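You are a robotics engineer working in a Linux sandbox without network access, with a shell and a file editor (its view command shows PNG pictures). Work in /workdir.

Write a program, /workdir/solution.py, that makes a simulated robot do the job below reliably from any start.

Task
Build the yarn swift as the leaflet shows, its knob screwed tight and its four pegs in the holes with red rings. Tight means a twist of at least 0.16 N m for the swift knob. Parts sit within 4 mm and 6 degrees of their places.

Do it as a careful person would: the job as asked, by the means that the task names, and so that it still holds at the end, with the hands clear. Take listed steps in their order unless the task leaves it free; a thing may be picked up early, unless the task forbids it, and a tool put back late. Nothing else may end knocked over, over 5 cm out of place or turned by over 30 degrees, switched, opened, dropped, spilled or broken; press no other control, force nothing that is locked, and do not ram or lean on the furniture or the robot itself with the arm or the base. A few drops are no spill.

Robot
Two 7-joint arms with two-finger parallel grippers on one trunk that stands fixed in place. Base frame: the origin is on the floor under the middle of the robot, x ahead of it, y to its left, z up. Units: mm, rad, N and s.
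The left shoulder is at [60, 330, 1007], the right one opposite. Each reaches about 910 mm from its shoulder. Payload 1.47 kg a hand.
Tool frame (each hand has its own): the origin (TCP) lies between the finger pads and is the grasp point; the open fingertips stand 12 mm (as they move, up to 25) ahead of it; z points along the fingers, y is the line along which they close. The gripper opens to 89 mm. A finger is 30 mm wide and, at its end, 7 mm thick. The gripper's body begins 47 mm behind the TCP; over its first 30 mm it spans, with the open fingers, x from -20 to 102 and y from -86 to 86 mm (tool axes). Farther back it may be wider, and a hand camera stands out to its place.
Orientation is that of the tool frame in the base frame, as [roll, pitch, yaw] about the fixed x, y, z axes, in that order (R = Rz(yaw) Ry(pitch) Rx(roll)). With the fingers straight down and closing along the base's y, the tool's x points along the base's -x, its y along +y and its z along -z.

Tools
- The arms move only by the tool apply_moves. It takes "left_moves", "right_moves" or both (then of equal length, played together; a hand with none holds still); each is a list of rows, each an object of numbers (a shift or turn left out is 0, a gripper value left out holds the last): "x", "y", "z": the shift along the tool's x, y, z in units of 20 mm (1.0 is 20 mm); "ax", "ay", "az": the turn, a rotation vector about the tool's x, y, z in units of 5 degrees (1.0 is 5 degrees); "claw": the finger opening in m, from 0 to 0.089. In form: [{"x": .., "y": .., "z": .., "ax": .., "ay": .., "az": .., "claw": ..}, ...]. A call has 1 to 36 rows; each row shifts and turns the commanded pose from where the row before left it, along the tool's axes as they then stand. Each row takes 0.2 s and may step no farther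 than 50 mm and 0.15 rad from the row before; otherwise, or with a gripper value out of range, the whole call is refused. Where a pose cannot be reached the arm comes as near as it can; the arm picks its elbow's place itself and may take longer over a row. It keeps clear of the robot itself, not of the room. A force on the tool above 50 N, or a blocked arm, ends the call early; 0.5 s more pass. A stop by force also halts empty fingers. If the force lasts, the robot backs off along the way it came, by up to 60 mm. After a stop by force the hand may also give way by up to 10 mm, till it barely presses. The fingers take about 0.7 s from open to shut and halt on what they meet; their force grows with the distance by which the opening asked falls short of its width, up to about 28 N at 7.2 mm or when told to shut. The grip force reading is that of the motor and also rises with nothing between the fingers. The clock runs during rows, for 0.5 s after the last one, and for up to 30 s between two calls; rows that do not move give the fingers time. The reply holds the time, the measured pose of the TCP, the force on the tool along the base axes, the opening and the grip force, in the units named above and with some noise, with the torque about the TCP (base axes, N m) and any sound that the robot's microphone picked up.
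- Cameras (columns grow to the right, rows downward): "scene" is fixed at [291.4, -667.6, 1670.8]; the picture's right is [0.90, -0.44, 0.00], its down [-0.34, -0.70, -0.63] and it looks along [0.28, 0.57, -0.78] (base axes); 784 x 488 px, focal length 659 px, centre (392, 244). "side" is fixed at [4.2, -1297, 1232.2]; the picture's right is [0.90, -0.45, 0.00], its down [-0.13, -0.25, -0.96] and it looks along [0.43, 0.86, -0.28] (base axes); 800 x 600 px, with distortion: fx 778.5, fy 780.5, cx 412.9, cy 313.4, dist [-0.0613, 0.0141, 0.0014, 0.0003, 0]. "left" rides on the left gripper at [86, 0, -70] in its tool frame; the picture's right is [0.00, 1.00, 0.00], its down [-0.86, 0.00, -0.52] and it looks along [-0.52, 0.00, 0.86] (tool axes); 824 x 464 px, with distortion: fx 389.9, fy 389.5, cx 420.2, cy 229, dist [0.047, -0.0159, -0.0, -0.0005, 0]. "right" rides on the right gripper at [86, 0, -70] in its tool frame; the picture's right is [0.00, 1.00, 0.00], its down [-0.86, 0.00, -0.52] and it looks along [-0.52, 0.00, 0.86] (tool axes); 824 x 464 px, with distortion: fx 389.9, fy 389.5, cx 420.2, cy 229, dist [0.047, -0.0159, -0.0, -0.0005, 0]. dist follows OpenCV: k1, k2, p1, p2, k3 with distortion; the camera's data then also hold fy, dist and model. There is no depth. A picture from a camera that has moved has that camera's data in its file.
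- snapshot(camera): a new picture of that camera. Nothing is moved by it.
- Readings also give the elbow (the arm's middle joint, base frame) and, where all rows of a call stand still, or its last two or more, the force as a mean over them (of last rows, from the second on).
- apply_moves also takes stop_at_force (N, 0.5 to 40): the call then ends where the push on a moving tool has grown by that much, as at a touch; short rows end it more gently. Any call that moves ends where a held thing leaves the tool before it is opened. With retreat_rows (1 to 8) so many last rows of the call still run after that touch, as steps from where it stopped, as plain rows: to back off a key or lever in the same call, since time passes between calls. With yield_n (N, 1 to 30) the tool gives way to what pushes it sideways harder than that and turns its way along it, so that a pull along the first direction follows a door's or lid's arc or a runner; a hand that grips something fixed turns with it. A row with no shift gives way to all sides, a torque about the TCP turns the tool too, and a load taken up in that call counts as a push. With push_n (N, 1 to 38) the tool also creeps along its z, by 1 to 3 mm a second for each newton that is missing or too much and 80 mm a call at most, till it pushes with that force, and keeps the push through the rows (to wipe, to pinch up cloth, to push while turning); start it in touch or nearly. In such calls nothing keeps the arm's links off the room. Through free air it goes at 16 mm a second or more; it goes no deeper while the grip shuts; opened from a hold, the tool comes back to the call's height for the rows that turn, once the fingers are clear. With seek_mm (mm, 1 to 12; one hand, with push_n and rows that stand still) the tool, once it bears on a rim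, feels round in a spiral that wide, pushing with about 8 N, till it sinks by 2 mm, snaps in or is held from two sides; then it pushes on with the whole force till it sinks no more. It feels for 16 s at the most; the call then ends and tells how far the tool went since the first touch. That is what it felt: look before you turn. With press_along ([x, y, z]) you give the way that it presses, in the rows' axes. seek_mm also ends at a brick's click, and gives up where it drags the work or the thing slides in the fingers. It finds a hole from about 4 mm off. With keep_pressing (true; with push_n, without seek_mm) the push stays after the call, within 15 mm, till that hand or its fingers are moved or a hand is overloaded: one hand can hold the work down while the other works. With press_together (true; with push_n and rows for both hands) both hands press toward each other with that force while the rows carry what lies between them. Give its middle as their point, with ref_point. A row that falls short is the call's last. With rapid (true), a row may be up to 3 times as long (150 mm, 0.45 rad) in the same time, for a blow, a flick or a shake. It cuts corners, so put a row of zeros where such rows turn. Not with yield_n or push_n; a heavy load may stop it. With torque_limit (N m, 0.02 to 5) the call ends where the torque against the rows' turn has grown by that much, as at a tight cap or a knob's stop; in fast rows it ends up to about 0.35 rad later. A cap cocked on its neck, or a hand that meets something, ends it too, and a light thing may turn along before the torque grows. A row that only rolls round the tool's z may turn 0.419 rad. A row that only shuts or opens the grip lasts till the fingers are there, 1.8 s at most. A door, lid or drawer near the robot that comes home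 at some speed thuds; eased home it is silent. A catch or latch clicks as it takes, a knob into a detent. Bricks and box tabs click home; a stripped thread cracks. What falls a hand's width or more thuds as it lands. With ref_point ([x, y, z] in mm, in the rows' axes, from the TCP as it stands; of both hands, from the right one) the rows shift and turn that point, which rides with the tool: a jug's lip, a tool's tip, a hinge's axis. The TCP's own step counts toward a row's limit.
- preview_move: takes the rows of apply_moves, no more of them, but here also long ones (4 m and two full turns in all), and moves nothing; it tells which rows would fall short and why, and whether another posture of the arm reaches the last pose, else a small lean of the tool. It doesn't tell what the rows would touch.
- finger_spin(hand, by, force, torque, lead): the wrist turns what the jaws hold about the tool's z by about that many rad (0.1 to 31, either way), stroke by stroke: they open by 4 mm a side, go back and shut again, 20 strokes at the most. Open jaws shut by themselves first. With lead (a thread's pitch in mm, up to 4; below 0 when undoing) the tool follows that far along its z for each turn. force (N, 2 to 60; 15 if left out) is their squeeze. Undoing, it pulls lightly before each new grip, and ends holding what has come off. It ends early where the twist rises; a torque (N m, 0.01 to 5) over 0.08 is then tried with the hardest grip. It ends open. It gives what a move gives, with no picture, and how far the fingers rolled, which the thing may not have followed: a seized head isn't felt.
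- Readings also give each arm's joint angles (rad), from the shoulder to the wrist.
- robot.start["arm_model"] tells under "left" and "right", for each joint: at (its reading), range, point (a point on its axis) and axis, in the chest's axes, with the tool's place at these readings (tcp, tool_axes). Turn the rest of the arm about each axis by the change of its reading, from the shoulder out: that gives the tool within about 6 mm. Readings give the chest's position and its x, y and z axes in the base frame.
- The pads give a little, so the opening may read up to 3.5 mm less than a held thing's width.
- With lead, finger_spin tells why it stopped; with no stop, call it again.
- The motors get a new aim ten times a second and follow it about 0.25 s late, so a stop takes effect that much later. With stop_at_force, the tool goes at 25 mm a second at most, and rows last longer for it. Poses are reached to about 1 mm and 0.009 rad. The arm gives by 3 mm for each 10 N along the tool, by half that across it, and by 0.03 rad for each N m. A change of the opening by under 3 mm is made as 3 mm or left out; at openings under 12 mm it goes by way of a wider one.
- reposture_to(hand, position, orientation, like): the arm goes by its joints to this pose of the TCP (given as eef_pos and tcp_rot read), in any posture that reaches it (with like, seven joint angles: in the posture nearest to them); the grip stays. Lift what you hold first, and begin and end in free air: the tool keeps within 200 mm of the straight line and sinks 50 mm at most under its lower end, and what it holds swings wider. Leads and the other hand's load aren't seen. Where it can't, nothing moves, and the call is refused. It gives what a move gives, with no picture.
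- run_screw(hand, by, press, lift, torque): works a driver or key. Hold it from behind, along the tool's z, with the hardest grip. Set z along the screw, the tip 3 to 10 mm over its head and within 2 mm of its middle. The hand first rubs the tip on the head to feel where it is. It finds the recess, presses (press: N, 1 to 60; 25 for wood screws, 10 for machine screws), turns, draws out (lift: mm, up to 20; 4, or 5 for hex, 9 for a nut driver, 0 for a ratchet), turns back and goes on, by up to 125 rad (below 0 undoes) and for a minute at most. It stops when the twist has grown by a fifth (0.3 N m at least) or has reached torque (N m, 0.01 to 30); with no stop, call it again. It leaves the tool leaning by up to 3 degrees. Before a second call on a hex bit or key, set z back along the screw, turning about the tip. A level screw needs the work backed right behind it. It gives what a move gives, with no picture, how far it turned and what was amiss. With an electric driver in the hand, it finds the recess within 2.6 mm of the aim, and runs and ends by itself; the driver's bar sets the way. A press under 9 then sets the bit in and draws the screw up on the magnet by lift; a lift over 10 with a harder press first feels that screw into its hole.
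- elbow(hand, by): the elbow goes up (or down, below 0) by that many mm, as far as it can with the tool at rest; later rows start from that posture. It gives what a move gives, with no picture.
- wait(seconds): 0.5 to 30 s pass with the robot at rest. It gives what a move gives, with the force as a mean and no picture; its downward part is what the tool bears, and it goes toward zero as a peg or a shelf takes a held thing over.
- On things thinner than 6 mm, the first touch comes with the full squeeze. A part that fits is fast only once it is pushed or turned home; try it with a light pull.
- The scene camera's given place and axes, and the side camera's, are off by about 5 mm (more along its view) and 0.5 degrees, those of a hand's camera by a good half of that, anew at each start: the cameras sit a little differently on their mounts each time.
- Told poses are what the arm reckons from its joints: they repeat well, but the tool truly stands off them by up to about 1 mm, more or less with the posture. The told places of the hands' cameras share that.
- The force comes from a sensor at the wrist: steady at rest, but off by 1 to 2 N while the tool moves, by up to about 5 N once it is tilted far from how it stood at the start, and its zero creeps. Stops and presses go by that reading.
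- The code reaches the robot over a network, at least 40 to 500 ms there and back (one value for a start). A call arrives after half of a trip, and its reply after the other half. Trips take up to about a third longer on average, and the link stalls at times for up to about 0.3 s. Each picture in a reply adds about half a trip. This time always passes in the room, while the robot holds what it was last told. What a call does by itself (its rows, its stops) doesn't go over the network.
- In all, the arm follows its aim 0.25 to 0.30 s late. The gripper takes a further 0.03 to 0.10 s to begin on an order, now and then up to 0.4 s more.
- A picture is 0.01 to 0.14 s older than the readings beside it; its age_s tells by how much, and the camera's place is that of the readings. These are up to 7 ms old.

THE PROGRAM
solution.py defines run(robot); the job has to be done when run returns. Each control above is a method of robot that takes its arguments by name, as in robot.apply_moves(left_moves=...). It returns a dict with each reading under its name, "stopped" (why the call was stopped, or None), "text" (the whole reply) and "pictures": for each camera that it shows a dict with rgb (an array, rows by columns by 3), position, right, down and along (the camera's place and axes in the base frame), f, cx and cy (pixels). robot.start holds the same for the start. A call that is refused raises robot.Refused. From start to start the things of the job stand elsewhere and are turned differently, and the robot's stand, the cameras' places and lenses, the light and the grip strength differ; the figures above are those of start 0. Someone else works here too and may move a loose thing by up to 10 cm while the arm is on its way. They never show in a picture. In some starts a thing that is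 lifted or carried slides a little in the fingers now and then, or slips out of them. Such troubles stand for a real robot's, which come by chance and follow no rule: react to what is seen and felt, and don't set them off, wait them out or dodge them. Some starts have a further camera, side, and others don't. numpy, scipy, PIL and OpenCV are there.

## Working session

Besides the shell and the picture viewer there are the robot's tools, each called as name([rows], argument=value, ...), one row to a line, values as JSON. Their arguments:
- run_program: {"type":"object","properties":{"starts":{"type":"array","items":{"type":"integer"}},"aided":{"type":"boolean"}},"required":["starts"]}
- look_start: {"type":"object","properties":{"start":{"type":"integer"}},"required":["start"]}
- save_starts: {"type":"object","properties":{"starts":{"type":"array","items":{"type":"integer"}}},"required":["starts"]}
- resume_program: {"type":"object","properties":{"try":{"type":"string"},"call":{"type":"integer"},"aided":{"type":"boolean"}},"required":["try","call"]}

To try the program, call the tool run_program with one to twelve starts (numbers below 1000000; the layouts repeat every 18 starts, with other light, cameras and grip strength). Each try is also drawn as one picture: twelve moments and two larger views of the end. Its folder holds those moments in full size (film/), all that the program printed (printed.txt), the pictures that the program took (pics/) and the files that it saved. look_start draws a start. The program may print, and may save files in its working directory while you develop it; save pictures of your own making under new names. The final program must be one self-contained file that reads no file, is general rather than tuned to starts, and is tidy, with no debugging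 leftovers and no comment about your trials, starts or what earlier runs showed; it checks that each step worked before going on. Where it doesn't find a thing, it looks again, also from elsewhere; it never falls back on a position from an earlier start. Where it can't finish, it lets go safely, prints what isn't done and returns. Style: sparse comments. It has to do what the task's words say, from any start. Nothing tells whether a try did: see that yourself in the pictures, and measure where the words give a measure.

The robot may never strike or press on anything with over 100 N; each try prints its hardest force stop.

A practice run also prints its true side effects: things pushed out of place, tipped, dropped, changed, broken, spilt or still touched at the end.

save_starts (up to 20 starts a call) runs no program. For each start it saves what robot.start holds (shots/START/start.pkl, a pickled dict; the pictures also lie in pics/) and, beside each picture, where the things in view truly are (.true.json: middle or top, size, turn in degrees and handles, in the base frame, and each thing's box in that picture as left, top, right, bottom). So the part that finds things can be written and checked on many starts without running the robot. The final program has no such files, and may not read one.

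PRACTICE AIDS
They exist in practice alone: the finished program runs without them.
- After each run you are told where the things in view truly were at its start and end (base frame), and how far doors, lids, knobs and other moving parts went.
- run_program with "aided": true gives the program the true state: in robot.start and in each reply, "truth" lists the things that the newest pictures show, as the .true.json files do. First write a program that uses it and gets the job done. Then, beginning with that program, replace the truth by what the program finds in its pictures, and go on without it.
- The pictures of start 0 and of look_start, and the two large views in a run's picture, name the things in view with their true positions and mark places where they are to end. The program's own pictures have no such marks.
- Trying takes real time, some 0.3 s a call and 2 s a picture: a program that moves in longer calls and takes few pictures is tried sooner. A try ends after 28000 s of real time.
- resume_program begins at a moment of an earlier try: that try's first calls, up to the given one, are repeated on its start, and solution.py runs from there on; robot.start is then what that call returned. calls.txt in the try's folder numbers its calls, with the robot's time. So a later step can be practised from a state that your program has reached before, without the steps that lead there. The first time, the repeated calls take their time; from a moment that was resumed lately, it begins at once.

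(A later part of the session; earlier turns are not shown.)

run_program(starts=[136,137,138,139,140,141,142,143,144,145,146,147])

```text
start 136: the program ran to its end; ended at 689 s after 324 calls; force stops 0; side effects: none; picture: runs/058_start136/film.png
truly, at the start (base frame, mm): swift base middle [674.0, -105.0, 758.0], turned 133.0 degrees; bearing ring middle [494.0, -62.0, 728.0], turned 142.0 degrees; lower swift arm middle [597.0, 143.0, 730.0], turned -3.0 degrees; upper swift arm middle [619.0, -400.0, 730.0], turned -9.0 degrees; swift peg middle [533.0, 53.0, 783.0], turned -74.0 degrees; swift peg middle [595.0, 70.0, 783.0], turned -74.0 degrees; swift peg middle [605.0, -281.0, 783.0], turned -84.0 degrees; swift peg middle [668.0, -274.0, 783.0], turned -84.0 degrees; swift knob middle [487.0, -202.0, 729.0], turned 165.0 degrees; peg block middle [564.0, 62.0, 732.0], turned -74.0 degrees; peg block middle [637.0, -278.0, 732.0], turned -84.0 degrees; braiding stand leg middle [680.0, -521.0, 821.0], turned -90.0 degrees; braiding stand top middle [530.0, -555.0, 743.0], turned -90.0 degrees; rest block middle [530.0, -555.0, 727.0], turned -90.0 degrees; braiding stand leg middle [740.0, -521.0, 821.0], turned -90.0 degrees; braiding stand leg middle [680.0, -589.0, 821.0], turned -90.0 degrees
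truly, at the end (base frame, mm): swift base middle [674.0, -106.0, 758.0], turned 134.0 degrees; bearing ring middle [674.0, -106.0, 758.0], turned 142.0 degrees; lower swift arm middle [674.0, -106.0, 776.0], turned -45.0 degrees; upper swift arm middle [674.0, -106.0, 776.0], turned 46.0 degrees; swift peg middle [591.0, -23.0, 825.0], turned -69.0 degrees; swift peg middle [592.0, -189.0, 825.0], turned -101.0 degrees; swift peg middle [757.0, -189.0, 825.0], turned -102.0 degrees; swift peg middle [756.0, -23.0, 825.0], turned -32.0 degrees; swift knob middle [674.0, -106.0, 796.0], turned 170.0 degrees; braiding stand top middle [530.0, -555.0, 743.0], turned -90.0 degrees; rest block middle [530.0, -555.0, 727.0], turned -90.0 degrees; braiding stand leg middle [680.0, -521.0, 821.0], turned -90.0 degrees; braiding stand leg middle [680.0, -589.0, 821.0], turned -90.0 degrees; large counterweight middle [465.0, -730.0, 726.0], turned -90.0 degrees; braiding stand leg middle [740.0, -521.0, 821.0], turned -90.0 degrees; braiding stand leg middle [740.0, -589.0, 821.0], turned -90.0 degrees
The swift is built, its knob is tight and its four pegs are in the red-ringed holes.

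start 137: the program ran to its end; ended at 796 s after 328 calls; force stops 0; side effects: none; picture: runs/058_start137/film.png
truly, at the start (base frame, mm): swift base middle [548.0, -60.0, 758.0], turned -87.0 degrees; bearing ring middle [583.0, 198.0, 728.0], turned -33.0 degrees; lower swift arm middle [661.0, 18.0, 730.0], turned 89.0 degrees; upper swift arm middle [554.0, -301.0, 730.0], turned -169.0 degrees; swift peg middle [470.0, 90.0, 783.0], turned -74.0 degrees; swift peg middle [532.0, 108.0, 783.0], turned -74.0 degrees; swift peg middle [547.0, -205.0, 783.0], turned -91.0 degrees; swift peg middle [611.0, -206.0, 783.0], turned -91.0 degrees; swift knob middle [389.0, 59.0, 729.0], turned 27.0 degrees; peg block middle [501.0, 99.0, 732.0], turned -74.0 degrees; peg block middle [579.0, -205.0, 732.0], turned -91.0 degrees; braiding stand leg middle [630.0, -471.0, 821.0], turned -90.0 degrees; braiding stand top middle [480.0, -505.0, 743.0], turned -90.0 degrees; rest block middle [480.0, -505.0, 727.0], turned -90.0 degrees; braiding stand leg middle [690.0, -471.0, 821.0], turned -90.0 degrees; braiding stand leg middle [630.0, -539.0, 821.0], turned -90.0 degrees
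truly, at the end (base frame, mm): swift base middle [546.0, -58.0, 758.0], turned -87.0 degrees; bearing ring middle [546.0, -58.0, 758.0], turned -85.0 degrees; lower swift arm middle [546.0, -59.0, 776.0], turned 155.0 degrees; upper swift arm middle [546.0, -59.0, 776.0], turned -115.0 degrees; swift peg middle [652.0, -107.0, 825.0], turned -115.0 degrees; swift peg middle [595.0, 47.0, 825.0], turned -107.0 degrees; swift peg middle [439.0, -10.0, 825.0], turned -36.0 degrees; swift peg middle [497.0, -165.0, 825.0], turned -88.0 degrees; swift knob middle [546.0, -58.0, 796.0], turned 32.0 degrees; braiding stand top middle [480.0, -505.0, 743.0], turned -90.0 degrees; braiding stand leg middle [630.0, -471.0, 821.0], turned -90.0 degrees; braiding stand leg middle [630.0, -539.0, 821.0], turned -90.0 degrees; rest block middle [480.0, -505.0, 727.0], turned -90.0 degrees; braiding stand leg middle [690.0, -471.0, 821.0], turned -90.0 degrees; large counterweight middle [415.0, -680.0, 726.0], turned -90.0 degrees; leg block middle [660.0, -505.0, 733.0], turned -90.0 degrees
The swift is built, its knob is tight and its four pegs are in the red-ringed holes.

start 138: the program ran to its end; ended at 772 s after 339 calls; force stops 0; side effects: none; picture: runs/058_start138/film.png
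truly, at the start (base frame, mm): swift base middle [569.0, -80.0, 758.0], turned -75.0 degrees; bearing ring middle [401.0, -205.0, 728.0], turned -160.0 degrees; lower swift arm middle [535.0, 157.0, 730.0], turned -3.0 degrees; upper swift arm middle [577.0, -334.0, 730.0], turned 175.0 degrees; swift peg middle [617.0, 65.0, 783.0], turned -100.0 degrees; swift peg middle [680.0, 54.0, 783.0], turned -100.0 degrees; swift peg middle [522.0, -229.0, 783.0], turned -103.0 degrees; swift peg middle [584.0, -243.0, 783.0], turned -103.0 degrees; swift knob middle [430.0, 68.0, 729.0], turned 34.0 degrees; peg block middle [553.0, -236.0, 732.0], turned -103.0 degrees; braiding stand leg middle [630.0, -521.0, 821.0], turned -90.0 degrees; peg block middle [648.0, 59.0, 732.0], turned -100.0 degrees; braiding stand leg middle [690.0, -521.0, 821.0], turned -90.0 degrees; leaflet middle [864.0, -55.0, 853.0], turned -92.0 degrees; braiding stand leg middle [630.0, -589.0, 821.0], turned -90.0 degrees; braiding stand top middle [480.0, -555.0, 743.0], turned -90.0 degrees
truly, at the end (base frame, mm): swift base middle [569.0, -79.0, 758.0], turned -75.0 degrees; bearing ring middle [569.0, -79.0, 758.0], turned -141.0 degrees; lower swift arm middle [569.0, -79.0, 776.0], turned -62.0 degrees; upper swift arm middle [569.0, -79.0, 776.0], turned -152.0 degrees; swift peg middle [465.0, -134.0, 825.0], turned -118.0 degrees; swift peg middle [514.0, 24.0, 825.0], turned -82.0 degrees; swift peg middle [624.0, -183.0, 825.0], turned -91.0 degrees; swift peg middle [672.0, -24.0, 825.0], turned 5.0 degrees; swift knob middle [569.0, -79.0, 796.0], turned 14.0 degrees; braiding stand top middle [480.0, -555.0, 743.0], turned -90.0 degrees; braiding stand leg middle [630.0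, -521.0, 821.0], turned -90.0 degrees; rest block middle [480.0, -555.0, 727.0], turned -90.0 degrees; braiding stand leg middle [630.0, -589.0, 821.0], turned -90.0 degrees; braiding stand leg middle [690.0, -521.0, 821.0], turned -90.0 degrees; braiding stand leg middle [690.0, -589.0, 821.0], turned -90.0 degrees; large counterweight middle [415.0, -730.0, 726.0], turned -90.0 degrees
The swift is built, its knob is tight and its four pegs are in the red-ringed holes.

start 139: the program ran to its end; ended at 796 s after 318 calls; force stops 0; side effects: none; picture: runs/058_start139/film.png
truly, at the start (base frame, mm): swift base middle [570.0, 32.0, 758.0], turned -74.0 degrees; bearing ring middle [706.0, 91.0, 728.0], turned -126.0 degrees; lower swift arm middle [603.0, 293.0, 730.0], turned 0.0 degrees; upper swift arm middle [562.0, -236.0, 730.0], turned -179.0 degrees; swift peg middle [567.0, 221.0, 783.0], turned -113.0 degrees; swift peg middle [626.0, 197.0, 783.0], turned -113.0 degrees; swift peg middle [638.0, -111.0, 783.0], turned -92.0 degrees; swift peg middle [702.0, -113.0, 783.0], turned -92.0 degrees; swift knob middle [559.0, -107.0, 729.0], turned -2.0 degrees; peg block middle [596.0, 209.0, 732.0], turned -113.0 degrees; peg block middle [670.0, -112.0, 732.0], turned -92.0 degrees; braiding stand leg middle [680.0, -371.0, 821.0], turned -90.0 degrees; braiding stand top middle [530.0, -405.0, 743.0], turned -90.0 degrees; rest block middle [530.0, -405.0, 727.0], turned -90.0 degrees; braiding stand leg middle [740.0, -371.0, 821.0], turned -90.0 degrees
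truly, at the end (base frame, mm): swift base middle [571.0, 32.0, 758.0], turned -78.0 degrees; bearing ring middle [570.0, 32.0, 758.0], turned -139.0 degrees; lower swift arm middle [571.0, 32.0, 776.0], turned -38.0 degrees; upper swift arm middle [571.0, 32.0, 776.0], turned -128.0 degrees; swift peg middle [642.0, 125.0, 825.0], turned -121.0 degrees; swift peg middle [478.0, 103.0, 825.0], turned -117.0 degrees; swift peg middle [499.0, -61.0, 825.0], turned -96.0 degrees; swift peg middle [664.0, -40.0, 825.0], turned -160.0 degrees; swift knob middle [571.0, 32.0, 796.0], turned -113.0 degrees; braiding stand top middle [530.0, -405.0, 743.0], turned -90.0 degrees; large counterweight middle [465.0, -580.0, 726.0], turned -90.0 degrees; rest block middle [530.0, -405.0, 727.0], turned -90.0 degrees; braiding stand leg middle [680.0, -439.0, 821.0], turned -90.0 degrees; braiding stand leg middle [680.0, -371.0, 821.0], turned -90.0 degrees; braiding stand leg middle [740.0, -439.0, 821.0], turned -90.0 degrees; braiding stand base middle [630.0, -625.0, 747.0], turned -90.0 degrees
The swift is built, its knob is tight and its four pegs are in the red-ringed holes.

start 140: the program ran to its end; ended at 742 s after 332 calls; force stops 0; side effects: none; picture: runs/058_start140/film.png
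truly, at the start (base frame, mm): swift base middle [616.0, -87.0, 758.0], turned 70.0 degrees; bearing ring middle [487.0, -279.0, 728.0], turned -13.0 degrees; lower swift arm middle [633.0, 162.0, 730.0], turned -6.0 degrees; upper swift arm middle [592.0, -362.0, 730.0], turned -171.0 degrees; swift peg middle [660.0, 65.0, 783.0], turned -93.0 degrees; swift peg middle [724.0, 62.0, 783.0], turned -93.0 degrees; swift peg middle [616.0, -257.0, 783.0], turned -90.0 degrees; swift peg middle [680.0, -257.0, 783.0], turned -90.0 degrees; swift knob middle [473.0, -75.0, 729.0], turned -140.0 degrees; peg block middle [692.0, 63.0, 732.0], turned -93.0 degrees; peg block middle [648.0, -257.0, 732.0], turned -90.0 degrees
truly, at the end (base frame, mm): swift base middle [616.0, -87.0, 758.0], turned 70.0 degrees; bearing ring middle [616.0, -87.0, 758.0], turned 47.0 degrees; lower swift arm middle [616.0, -87.0, 776.0], turned -51.0 degrees; upper swift arm middle [616.0, -87.0, 776.0], turned -140.0 degrees; swift peg middle [542.0, 4.0, 825.0], turned -101.0 degrees; swift peg middle [706.0, -13.0, 825.0], turned -84.0 degrees; swift peg middle [690.0, -178.0, 825.0], turned -84.0 degrees; swift peg middle [526.0, -161.0, 825.0], turned -38.0 degrees; swift knob middle [616.0, -87.0, 796.0], turned -146.0 degrees; braiding stand top middle [530.0, -555.0, 743.0], turned -90.0 degrees; rest block middle [530.0, -555.0, 727.0], turned -90.0 degrees; braiding stand leg middle [680.0, -521.0, 821.0], turned -90.0 degrees; braiding stand leg middle [680.0, -589.0, 821.0], turned -90.0 degrees; large counterweight middle [465.0, -730.0, 726.0], turned -90.0 degrees; braiding stand leg middle [740.0, -521.0, 821.0], turned -90.0 degrees; braiding stand leg middle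 [740.0, -589.0, 821.0], turned -90.0 degrees
The swift is built, its knob is tight and its four pegs are in the red-ringed holes.

start 141: the program ran to its end; ended at 716 s after 325 calls; force stops 0; side effects: none; picture: runs/058_start141/film.png
truly, at the start (base frame, mm): swift base middle [554.0, -72.0, 758.0], turned 10.0 degrees; bearing ring middle [437.0, -267.0, 728.0], turned 168.0 degrees; lower swift arm middle [561.0, 207.0, 730.0], turned -4.0 degrees; upper swift arm middle [569.0, -357.0, 730.0], turned -169.0 degrees; swift peg middle [631.0, 93.0, 783.0], turned -80.0 degrees; swift peg middle [694.0, 104.0, 783.0], turned -80.0 degrees; swift peg middle [536.0, -241.0, 783.0], turned -76.0 degrees; swift peg middle [599.0, -226.0, 783.0], turned -76.0 degrees; swift knob middle [401.0, 17.0, 729.0], turned 53.0 degrees; peg block middle [663.0, 99.0, 732.0], turned -80.0 degrees; peg block middle [568.0, -233.0, 732.0], turned -76.0 degrees; braiding stand leg middle [630.0, -471.0, 821.0], turned -90.0 degrees; braiding stand top middle [480.0, -505.0, 743.0], turned -90.0 degrees
truly, at the end (base frame, mm): swift base middle [554.0, -72.0, 758.0], turned 3.0 degrees; bearing ring middle [554.0, -72.0, 758.0], turned 123.0 degrees; lower swift arm middle [553.0, -72.0, 776.0], turned -52.0 degrees; upper swift arm middle [553.0, -72.0, 776.0], turned -142.0 degrees; swift peg middle [482.0, 21.0, 825.0], turned -93.0 degrees; swift peg middle [461.0, -144.0, 825.0], turned -112.0 degrees; swift peg middle [646.0, -1.0, 825.0], turned -42.0 degrees; swift peg middle [625.0, -164.0, 825.0], turned -100.0 degrees; swift knob middle [554.0, -72.0, 796.0], turned 49.0 degrees; braiding stand top middle [480.0, -505.0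, 743.0], turned -90.0 degrees; braiding stand leg middle [630.0, -471.0, 821.0], turned -90.0 degrees; braiding stand leg middle [630.0, -539.0, 821.0], turned -90.0 degrees; rest block middle [480.0, -505.0, 727.0], turned -90.0 degrees; braiding stand leg middle [690.0, -471.0, 821.0], turned -90.0 degrees; braiding stand leg middle [690.0, -539.0, 821.0], turned -90.0 degrees; large counterweight middle [415.0, -680.0, 726.0], turned -90.0 degrees
The swift is built, its knob is tight and its four pegs are in the red-ringed holes.

start 142: the program ran to its end; ended at 846 s after 344 calls; force stops 0; side effects: none; picture: runs/058_start142/film.png
truly, at the start (base frame, mm): swift base middle [683.0, -1.0, 758.0], turned -80.0 degrees; bearing ring middle [524.0, 52.0, 728.0], turned -162.0 degrees; lower swift arm middle [648.0, 243.0, 730.0], turned 1.0 degrees; upper swift arm middle [646.0, -290.0, 730.0], turned 2.0 degrees; swift peg middle [584.0, 169.0, 783.0], turned -113.0 degrees; swift peg middle [643.0, 144.0, 783.0], turned -113.0 degrees; swift peg middle [680.0, -174.0, 783.0], turned -93.0 degrees; swift peg middle [743.0, -178.0, 783.0], turned -93.0 degrees; swift knob middle [503.0, -154.0, 729.0], turned -45.0 degrees; peg block middle [613.0, 156.0, 732.0], turned -113.0 degrees; braiding stand top middle [580.0, -455.0, 743.0], turned -90.0 degrees; peg block middle [712.0, -176.0, 732.0], turned -93.0 degrees; rest block middle [580.0, -455.0, 727.0], turned -90.0 degrees; braiding stand leg middle [730.0, -421.0, 821.0], turned -90.0 degrees
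truly, at the end (base frame, mm): swift base middle [681.0, 2.0, 758.0], turned -80.0 degrees; bearing ring middle [681.0, 2.0, 758.0], turned -163.0 degrees; lower swift arm middle [681.0, 3.0, 776.0], turned 59.0 degrees; upper swift arm middle [681.0, 2.0, 776.0], turned -31.0 degrees; swift peg middle [741.0, 103.0, 825.0], turned -110.0 degrees; swift peg middle [580.0, 63.0, 825.0], turned -132.0 degrees; swift peg middle [620.0, -98.0, 825.0], turned -87.0 degrees; swift peg middle [781.0, -58.0, 825.0], turned -82.0 degrees; swift knob middle [681.0, 2.0, 796.0], turned -20.0 degrees; braiding stand top middle [580.0, -455.0, 743.0], turned -90.0 degrees; rest block middle [580.0, -455.0, 727.0], turned -90.0 degrees; large counterweight middle [515.0, -630.0, 726.0], turned -90.0 degrees; braiding stand leg middle [730.0, -489.0, 821.0], turned -90.0 degrees; braiding stand leg middle [730.0, -421.0, 821.0], turned -90.0 degrees; braiding stand leg middle [790.0, -489.0, 821.0], turned -90.0 degrees
The swift is built, its knob is tight and its four pegs are in the red-ringed holes.

start 143: the program ran to its end; ended at 808 s after 334 calls; force stops 0; side effects: none; picture: runs/058_start143/film.png
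truly, at the start (base frame, mm): swift base middle [419.0, -134.0, 758.0], turned 79.0 degrees; bearing ring middle [519.0, 0.0, 728.0], turned 80.0 degrees; lower swift arm middle [544.0, 148.0, 730.0], turned 6.0 degrees; upper swift arm middle [540.0, -334.0, 730.0], turned -3.0 degrees; swift peg middle [610.0, 62.0, 783.0], turned -94.0 degrees; swift peg middle [674.0, 57.0, 783.0], turned -94.0 degrees; swift peg middle [620.0, -271.0, 783.0], turned -86.0 degrees; swift peg middle [684.0, -266.0, 783.0], turned -86.0 degrees; swift knob middle [640.0, -431.0, 729.0], turned -120.0 degrees; braiding stand leg middle [630.0, -521.0, 821.0], turned -90.0 degrees; braiding stand top middle [480.0, -555.0, 743.0], turned -90.0 degrees; rest block middle [480.0, -555.0, 727.0], turned -90.0 degrees; braiding stand leg middle [630.0, -589.0, 821.0], turned -90.0 degrees; braiding stand leg middle [690.0, -521.0, 821.0], turned -90.0 degrees; peg block middle [652.0, -268.0, 732.0], turned -86.0 degrees; peg block middle [642.0, 59.0, 732.0], turned -94.0 degrees
truly, at the end (base frame, mm): swift base middle [418.0, -133.0, 758.0], turned 77.0 degrees; bearing ring middle [418.0, -133.0, 758.0], turned 59.0 degrees; lower swift arm middle [418.0, -133.0, 776.0], turned -46.0 degrees; upper swift arm middle [418.0, -133.0, 776.0], turned 44.0 degrees; swift peg middle [334.0, -214.0, 825.0], turned -124.0 degrees; swift peg middle [337.0, -49.0, 825.0], turned -136.0 degrees; swift peg middle [500.0, -217.0, 825.0], turned -79.0 degrees; swift peg middle [503.0, -53.0, 825.0], turned -55.0 degrees; swift knob middle [418.0, -133.0, 796.0], turned -111.0 degrees; braiding stand top middle [480.0, -555.0, 743.0], turned -90.0 degrees; braiding stand leg middle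 [630.0, -521.0, 821.0], turned -90.0 degrees; rest block middle [480.0, -555.0, 727.0], turned -90.0 degrees; braiding stand leg middle [630.0, -589.0, 821.0], turned -90.0 degrees; braiding stand leg middle [690.0, -521.0, 821.0], turned -90.0 degrees; braiding stand leg middle [690.0, -589.0, 821.0], turned -90.0 degrees; large counterweight middle [415.0, -730.0, 726.0], turned -90.0 degrees
The swift is built, its knob is tight and its four pegs are in the red-ringed holes.

start 144: the program ran to its end; ended at 842 s after 337 calls; force stops 0; side effects: none; picture: runs/058_start144/film.png
truly, at the start (base frame, mm): swift base middle [671.0, -42.0, 758.0], turned -115.0 degrees; bearing ring middle [459.0, -164.0, 728.0], turned 111.0 degrees; lower swift arm middle [602.0, 215.0, 730.0], turned -2.0 degrees; upper swift arm middle [631.0, -356.0, 730.0], turned -7.0 degrees; swift peg middle [649.0, 114.0, 783.0], turned -73.0 degrees; swift peg middle [711.0, 133.0, 783.0], turned -73.0 degrees; swift peg middle [642.0, -233.0, 783.0], turned -72.0 degrees; swift peg middle [703.0, -213.0, 783.0], turned -72.0 degrees; swift knob middle [539.0, -22.0, 729.0], turned 76.0 degrees; peg block middle [672.0, -223.0, 732.0], turned -72.0 degrees; peg block middle [680.0, 123.0, 732.0], turned -73.0 degrees; braiding stand leg middle [680.0, -471.0, 821.0], turned -90.0 degrees; braiding stand top middle [530.0, -505.0, 743.0], turned -90.0 degrees; rest block middle [530.0, -505.0, 727.0], turned -90.0 degrees; braiding stand leg middle [740.0, -471.0, 821.0], turned -90.0 degrees; braiding stand leg middle [680.0, -539.0, 821.0], turned -90.0 degrees
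truly, at the end (base frame, mm): swift base middle [671.0, -42.0, 758.0], turned -116.0 degrees; bearing ring middle [671.0, -43.0, 758.0], turned 120.0 degrees; lower swift arm middle [671.0, -42.0, 776.0], turned -59.0 degrees; upper swift arm middle [671.0, -42.0, 776.0], turned 31.0 degrees; swift peg middle [610.0, 58.0, 825.0], turned -90.0 degrees; swift peg middle [771.0, 18.0, 825.0], turned -118.0 degrees; swift peg middle [731.0, -142.0, 825.0], turned -25.0 degrees; swift peg middle [570.0, -102.0, 825.0], turned -48.0 degrees; swift knob middle [671.0, -42.0, 796.0], turned 68.0 degrees; braiding stand top middle [530.0, -505.0, 743.0], turned -90.0 degrees; rest block middle [530.0, -505.0, 727.0], turned -90.0 degrees; braiding stand leg middle [680.0, -471.0, 821.0], turned -90.0 degrees; braiding stand leg middle [680.0, -539.0, 821.0], turned -90.0 degrees; large counterweight middle [465.0, -680.0, 726.0], turned -90.0 degrees; braiding stand leg middle [740.0, -471.0, 821.0], turned -90.0 degrees; braiding stand leg middle [740.0, -539.0, 821.0], turned -90.0 degrees
The swift is built, its knob is tight and its four pegs are in the red-ringed holes.

start 145: the program ran to its end; ended at 771 s after 330 calls; force stops 0; side effects: none; picture: runs/058_start145/film.png
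truly, at the start (base frame, mm): swift base middle [543.0, -128.0, 758.0], turned -10.0 degrees; bearing ring middle [343.0, -21.0, 728.0], turned -171.0 degrees; lower swift arm middle [472.0, 112.0, 730.0], turned 2.0 degrees; upper swift arm middle [538.0, -397.0, 730.0], turned -180.0 degrees; swift peg middle [441.0, 13.0, 783.0], turned -74.0 degrees; swift peg middle [502.0, 31.0, 783.0], turned -74.0 degrees; swift peg middle [465.0, -289.0, 783.0], turned -86.0 degrees; swift peg middle [528.0, -285.0, 783.0], turned -86.0 degrees; swift knob middle [361.0, -319.0, 729.0], turned 53.0 degrees; peg block middle [471.0, 22.0, 732.0], turned -74.0 degrees; peg block middle [496.0, -287.0, 732.0], turned -86.0 degrees; leaflet middle [795.0, -96.0, 853.0], turned -89.0 degrees; braiding stand leg middle [580.0, -571.0, 821.0], turned -90.0 degrees; braiding stand leg middle [640.0, -571.0, 821.0], turned -90.0 degrees; braiding stand top middle [430.0, -605.0, 743.0], turned -90.0 degrees; braiding stand leg middle [580.0, -639.0, 821.0], turned -90.0 degrees
truly, at the end (base frame, mm): swift base middle [543.0, -128.0, 758.0], turned -14.0 degrees; bearing ring middle [543.0, -128.0, 758.0], turned -176.0 degrees; lower swift arm middle [543.0, -128.0, 776.0], turned -43.0 degrees; upper swift arm middle [543.0, -128.0, 776.0], turned -133.0 degrees; swift peg middle [623.0, -42.0, 825.0], turned -117.0 degrees; swift peg middle [629.0, -208.0, 825.0], turned -68.0 degrees; swift peg middle [464.0, -213.0, 825.0], turned -9.0 degrees; swift peg middle [458.0, -48.0, 825.0], turned -77.0 degrees; swift knob middle [543.0, -128.0, 796.0], turned 83.0 degrees; braiding stand leg middle [580.0, -571.0, 821.0], turned -90.0 degrees; braiding stand top middle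 [430.0, -605.0, 743.0], turned -90.0 degrees; braiding stand leg middle [580.0, -639.0, 821.0], turned -90.0 degrees; braiding stand leg middle [640.0, -571.0, 821.0], turned -90.0 degrees; rest block middle [430.0, -605.0, 727.0], turned -90.0 degrees; braiding stand leg middle [640.0, -639.0, 821.0], turned -90.0 degrees; peg block middle [496.0, -287.0, 732.0], turned -86.0 degrees
The swift is built, its knob is tight and its four pegs are in the red-ringed holes.

start 146: the program ran to its end; ended at 732 s after 323 calls; force stops 0; side effects: none; picture: runs/058_start146/film.png
truly, at the start (base frame, mm): swift base middle [633.0, -35.0, 758.0], turned 91.0 degrees; bearing ring middle [409.0, -25.0, 728.0], turned -122.0 degrees; lower swift arm middle [529.0, 255.0, 730.0], turned 3.0 degrees; upper swift arm middle [630.0, -305.0, 730.0], turned 2.0 degrees; swift peg middle [440.0, 56.0, 783.0], turned -67.0 degrees; swift peg middle [499.0, 82.0, 783.0], turned -67.0 degrees; swift peg middle [566.0, -152.0, 783.0], turned -92.0 degrees; swift peg middle [630.0, -154.0, 783.0], turned -92.0 degrees; swift knob middle [435.0, -146.0, 729.0], turned -111.0 degrees; braiding stand leg middle [630.0, -421.0, 821.0], turned -90.0 degrees; braiding stand leg middle [690.0, -421.0, 821.0], turned -90.0 degrees; peg block middle [598.0, -153.0, 732.0], turned -92.0 degrees; peg block middle [470.0, 69.0, 732.0], turned -67.0 degrees; braiding stand leg middle [630.0, -489.0, 821.0], turned -90.0 degrees; braiding stand leg middle [690.0, -489.0, 821.0], turned -90.0 degrees; leg block middle [660.0, -455.0, 733.0], turned -90.0 degrees
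truly, at the end (base frame, mm): swift base middle [632.0, -35.0, 758.0], turned 90.0 degrees; bearing ring middle [632.0, -35.0, 758.0], turned -93.0 degrees; lower swift arm middle [632.0, -35.0, 776.0], turned -55.0 degrees; upper swift arm middle [632.0, -34.0, 776.0], turned 35.0 degrees; swift peg middle [698.0, -131.0, 825.0], turned -112.0 degrees; swift peg middle [728.0, 33.0, 825.0], turned -44.0 degrees; swift peg middle [536.0, -102.0, 825.0], turned -88.0 degrees; swift peg middle [565.0, 62.0, 825.0], turned -92.0 degrees; swift knob middle [632.0, -35.0, 796.0], turned -117.0 degrees; braiding stand top middle [480.0, -455.0, 743.0], turned -90.0 degrees; braiding stand leg middle [630.0, -489.0, 821.0], turned -90.0 degrees; braiding stand leg middle [630.0, -421.0, 821.0], turned -90.0 degrees; rest block middle [480.0, -455.0, 727.0], turned -90.0 degrees; large counterweight middle [415.0, -630.0, 726.0], turned -90.0 degrees; braiding stand leg middle [690.0, -489.0, 821.0], turned -90.0 degrees; braiding stand leg middle [690.0, -421.0, 821.0], turned -90.0 degrees
The swift is built, its knob is tight and its four pegs are in the red-ringed holes.

start 147: the program ran to its end; ended at 782 s after 352 calls; force stops 0; side effects: none; picture: runs/058_start147/film.png
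truly, at the start (base frame, mm): swift base middle [558.0, -45.0, 758.0], turned 10.0 degrees; bearing ring middle [386.0, -39.0, 728.0], turned -164.0 degrees; lower swift arm middle [526.0, 206.0, 730.0], turned -3.0 degrees; upper swift arm middle [556.0, -350.0, 730.0], turned -3.0 degrees; swift peg middle [636.0, 93.0, 783.0], turned -62.0 degrees; swift peg middle [692.0, 124.0, 783.0], turned -62.0 degrees; swift peg middle [511.0, -197.0, 783.0], turned -71.0 degrees; swift peg middle [571.0, -176.0, 783.0], turned -71.0 degrees; swift knob middle [445.0, 89.0, 729.0], turned 102.0 degrees; peg block middle [541.0, -187.0, 732.0], turned -71.0 degrees; braiding stand leg middle [630.0, -471.0, 821.0], turned -90.0 degrees; peg block middle [664.0, 108.0, 732.0], turned -62.0 degrees; braiding stand top middle [480.0, -505.0, 743.0], turned -90.0 degrees; braiding stand leg middle [690.0, -471.0, 821.0], turned -90.0 degrees; rest block middle [480.0, -505.0, 727.0], turned -90.0 degrees
truly, at the end (base frame, mm): swift base middle [555.0, -44.0, 758.0], turned 10.0 degrees; bearing ring middle [555.0, -43.0, 758.0], turned 176.0 degrees; lower swift arm middle [555.0, -44.0, 776.0], turned -65.0 degrees; upper swift arm middle [555.0, -44.0, 776.0], turned 25.0 degrees; swift peg middle [449.0, -93.0, 825.0], turned -123.0 degrees; swift peg middle [661.0, 6.0, 825.0], turned -67.0 degrees; swift peg middle [505.0, 62.0, 825.0], turned -54.0 degrees; swift peg middle [605.0, -150.0, 825.0], turned -71.0 degrees; swift knob middle [555.0, -44.0, 796.0], turned 122.0 degrees; braiding stand top middle [480.0, -505.0, 743.0], turned -90.0 degrees; braiding stand leg middle [630.0, -471.0, 821.0], turned -90.0 degrees; braiding stand leg middle [630.0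, -539.0, 821.0], turned -90.0 degrees; rest block middle [480.0, -505.0, 727.0], turned -90.0 degrees; braiding stand leg middle [690.0, -471.0, 821.0], turned -90.0 degrees; braiding stand leg middle [690.0, -539.0, 821.0], turned -90.0 degrees; large counterweight middle [415.0, -680.0, 726.0], turned -90.0 degrees
The swift is built, its knob is tight and its four pegs are in the red-ringed holes.
```

```bash
cd /workdir; ls runs/058_start143; cat runs/058_start143/printed.txt | cut -c1-300; grep -n -i 'spin' runs/058_start1*/calls.txt | cut -c1-260 | awk -F: '{a[$1]=$0} END{for(k in a) print a[k]}' | sort
```

```text
calls.txt
film
film.png
pics
printed.txt
solution.py
The swift is built, its knob is tight and its four pegs are in the red-ringed holes.
runs/058_start136/calls.txt:165:165 439.8 s finger_spin
runs/058_start137/calls.txt:172:172 509.5 s finger_spin
runs/058_start138/calls.txt:172:172 478.9 s finger_spin
runs/058_start139/calls.txt:162:162 500.1 s finger_spin
runs/058_start140/calls.txt:169:169 464.0 s finger_spin
runs/058_start141/calls.txt:169:169 465.4 s finger_spin
runs/058_start142/calls.txt:177:177 538.1 s finger_spin
runs/058_start143/calls.txt:165:165 499.8 s finger_spin
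runs/058_start144/calls.txt:173:173 526.0 s finger_spin
runs/058_start145/calls.txt:173:173 493.8 s finger_spin
runs/058_start146/calls.txt:167:167 473.9 s finger_spin
runs/058_start147/calls.txt:169:169 474.3 s finger_spin
```

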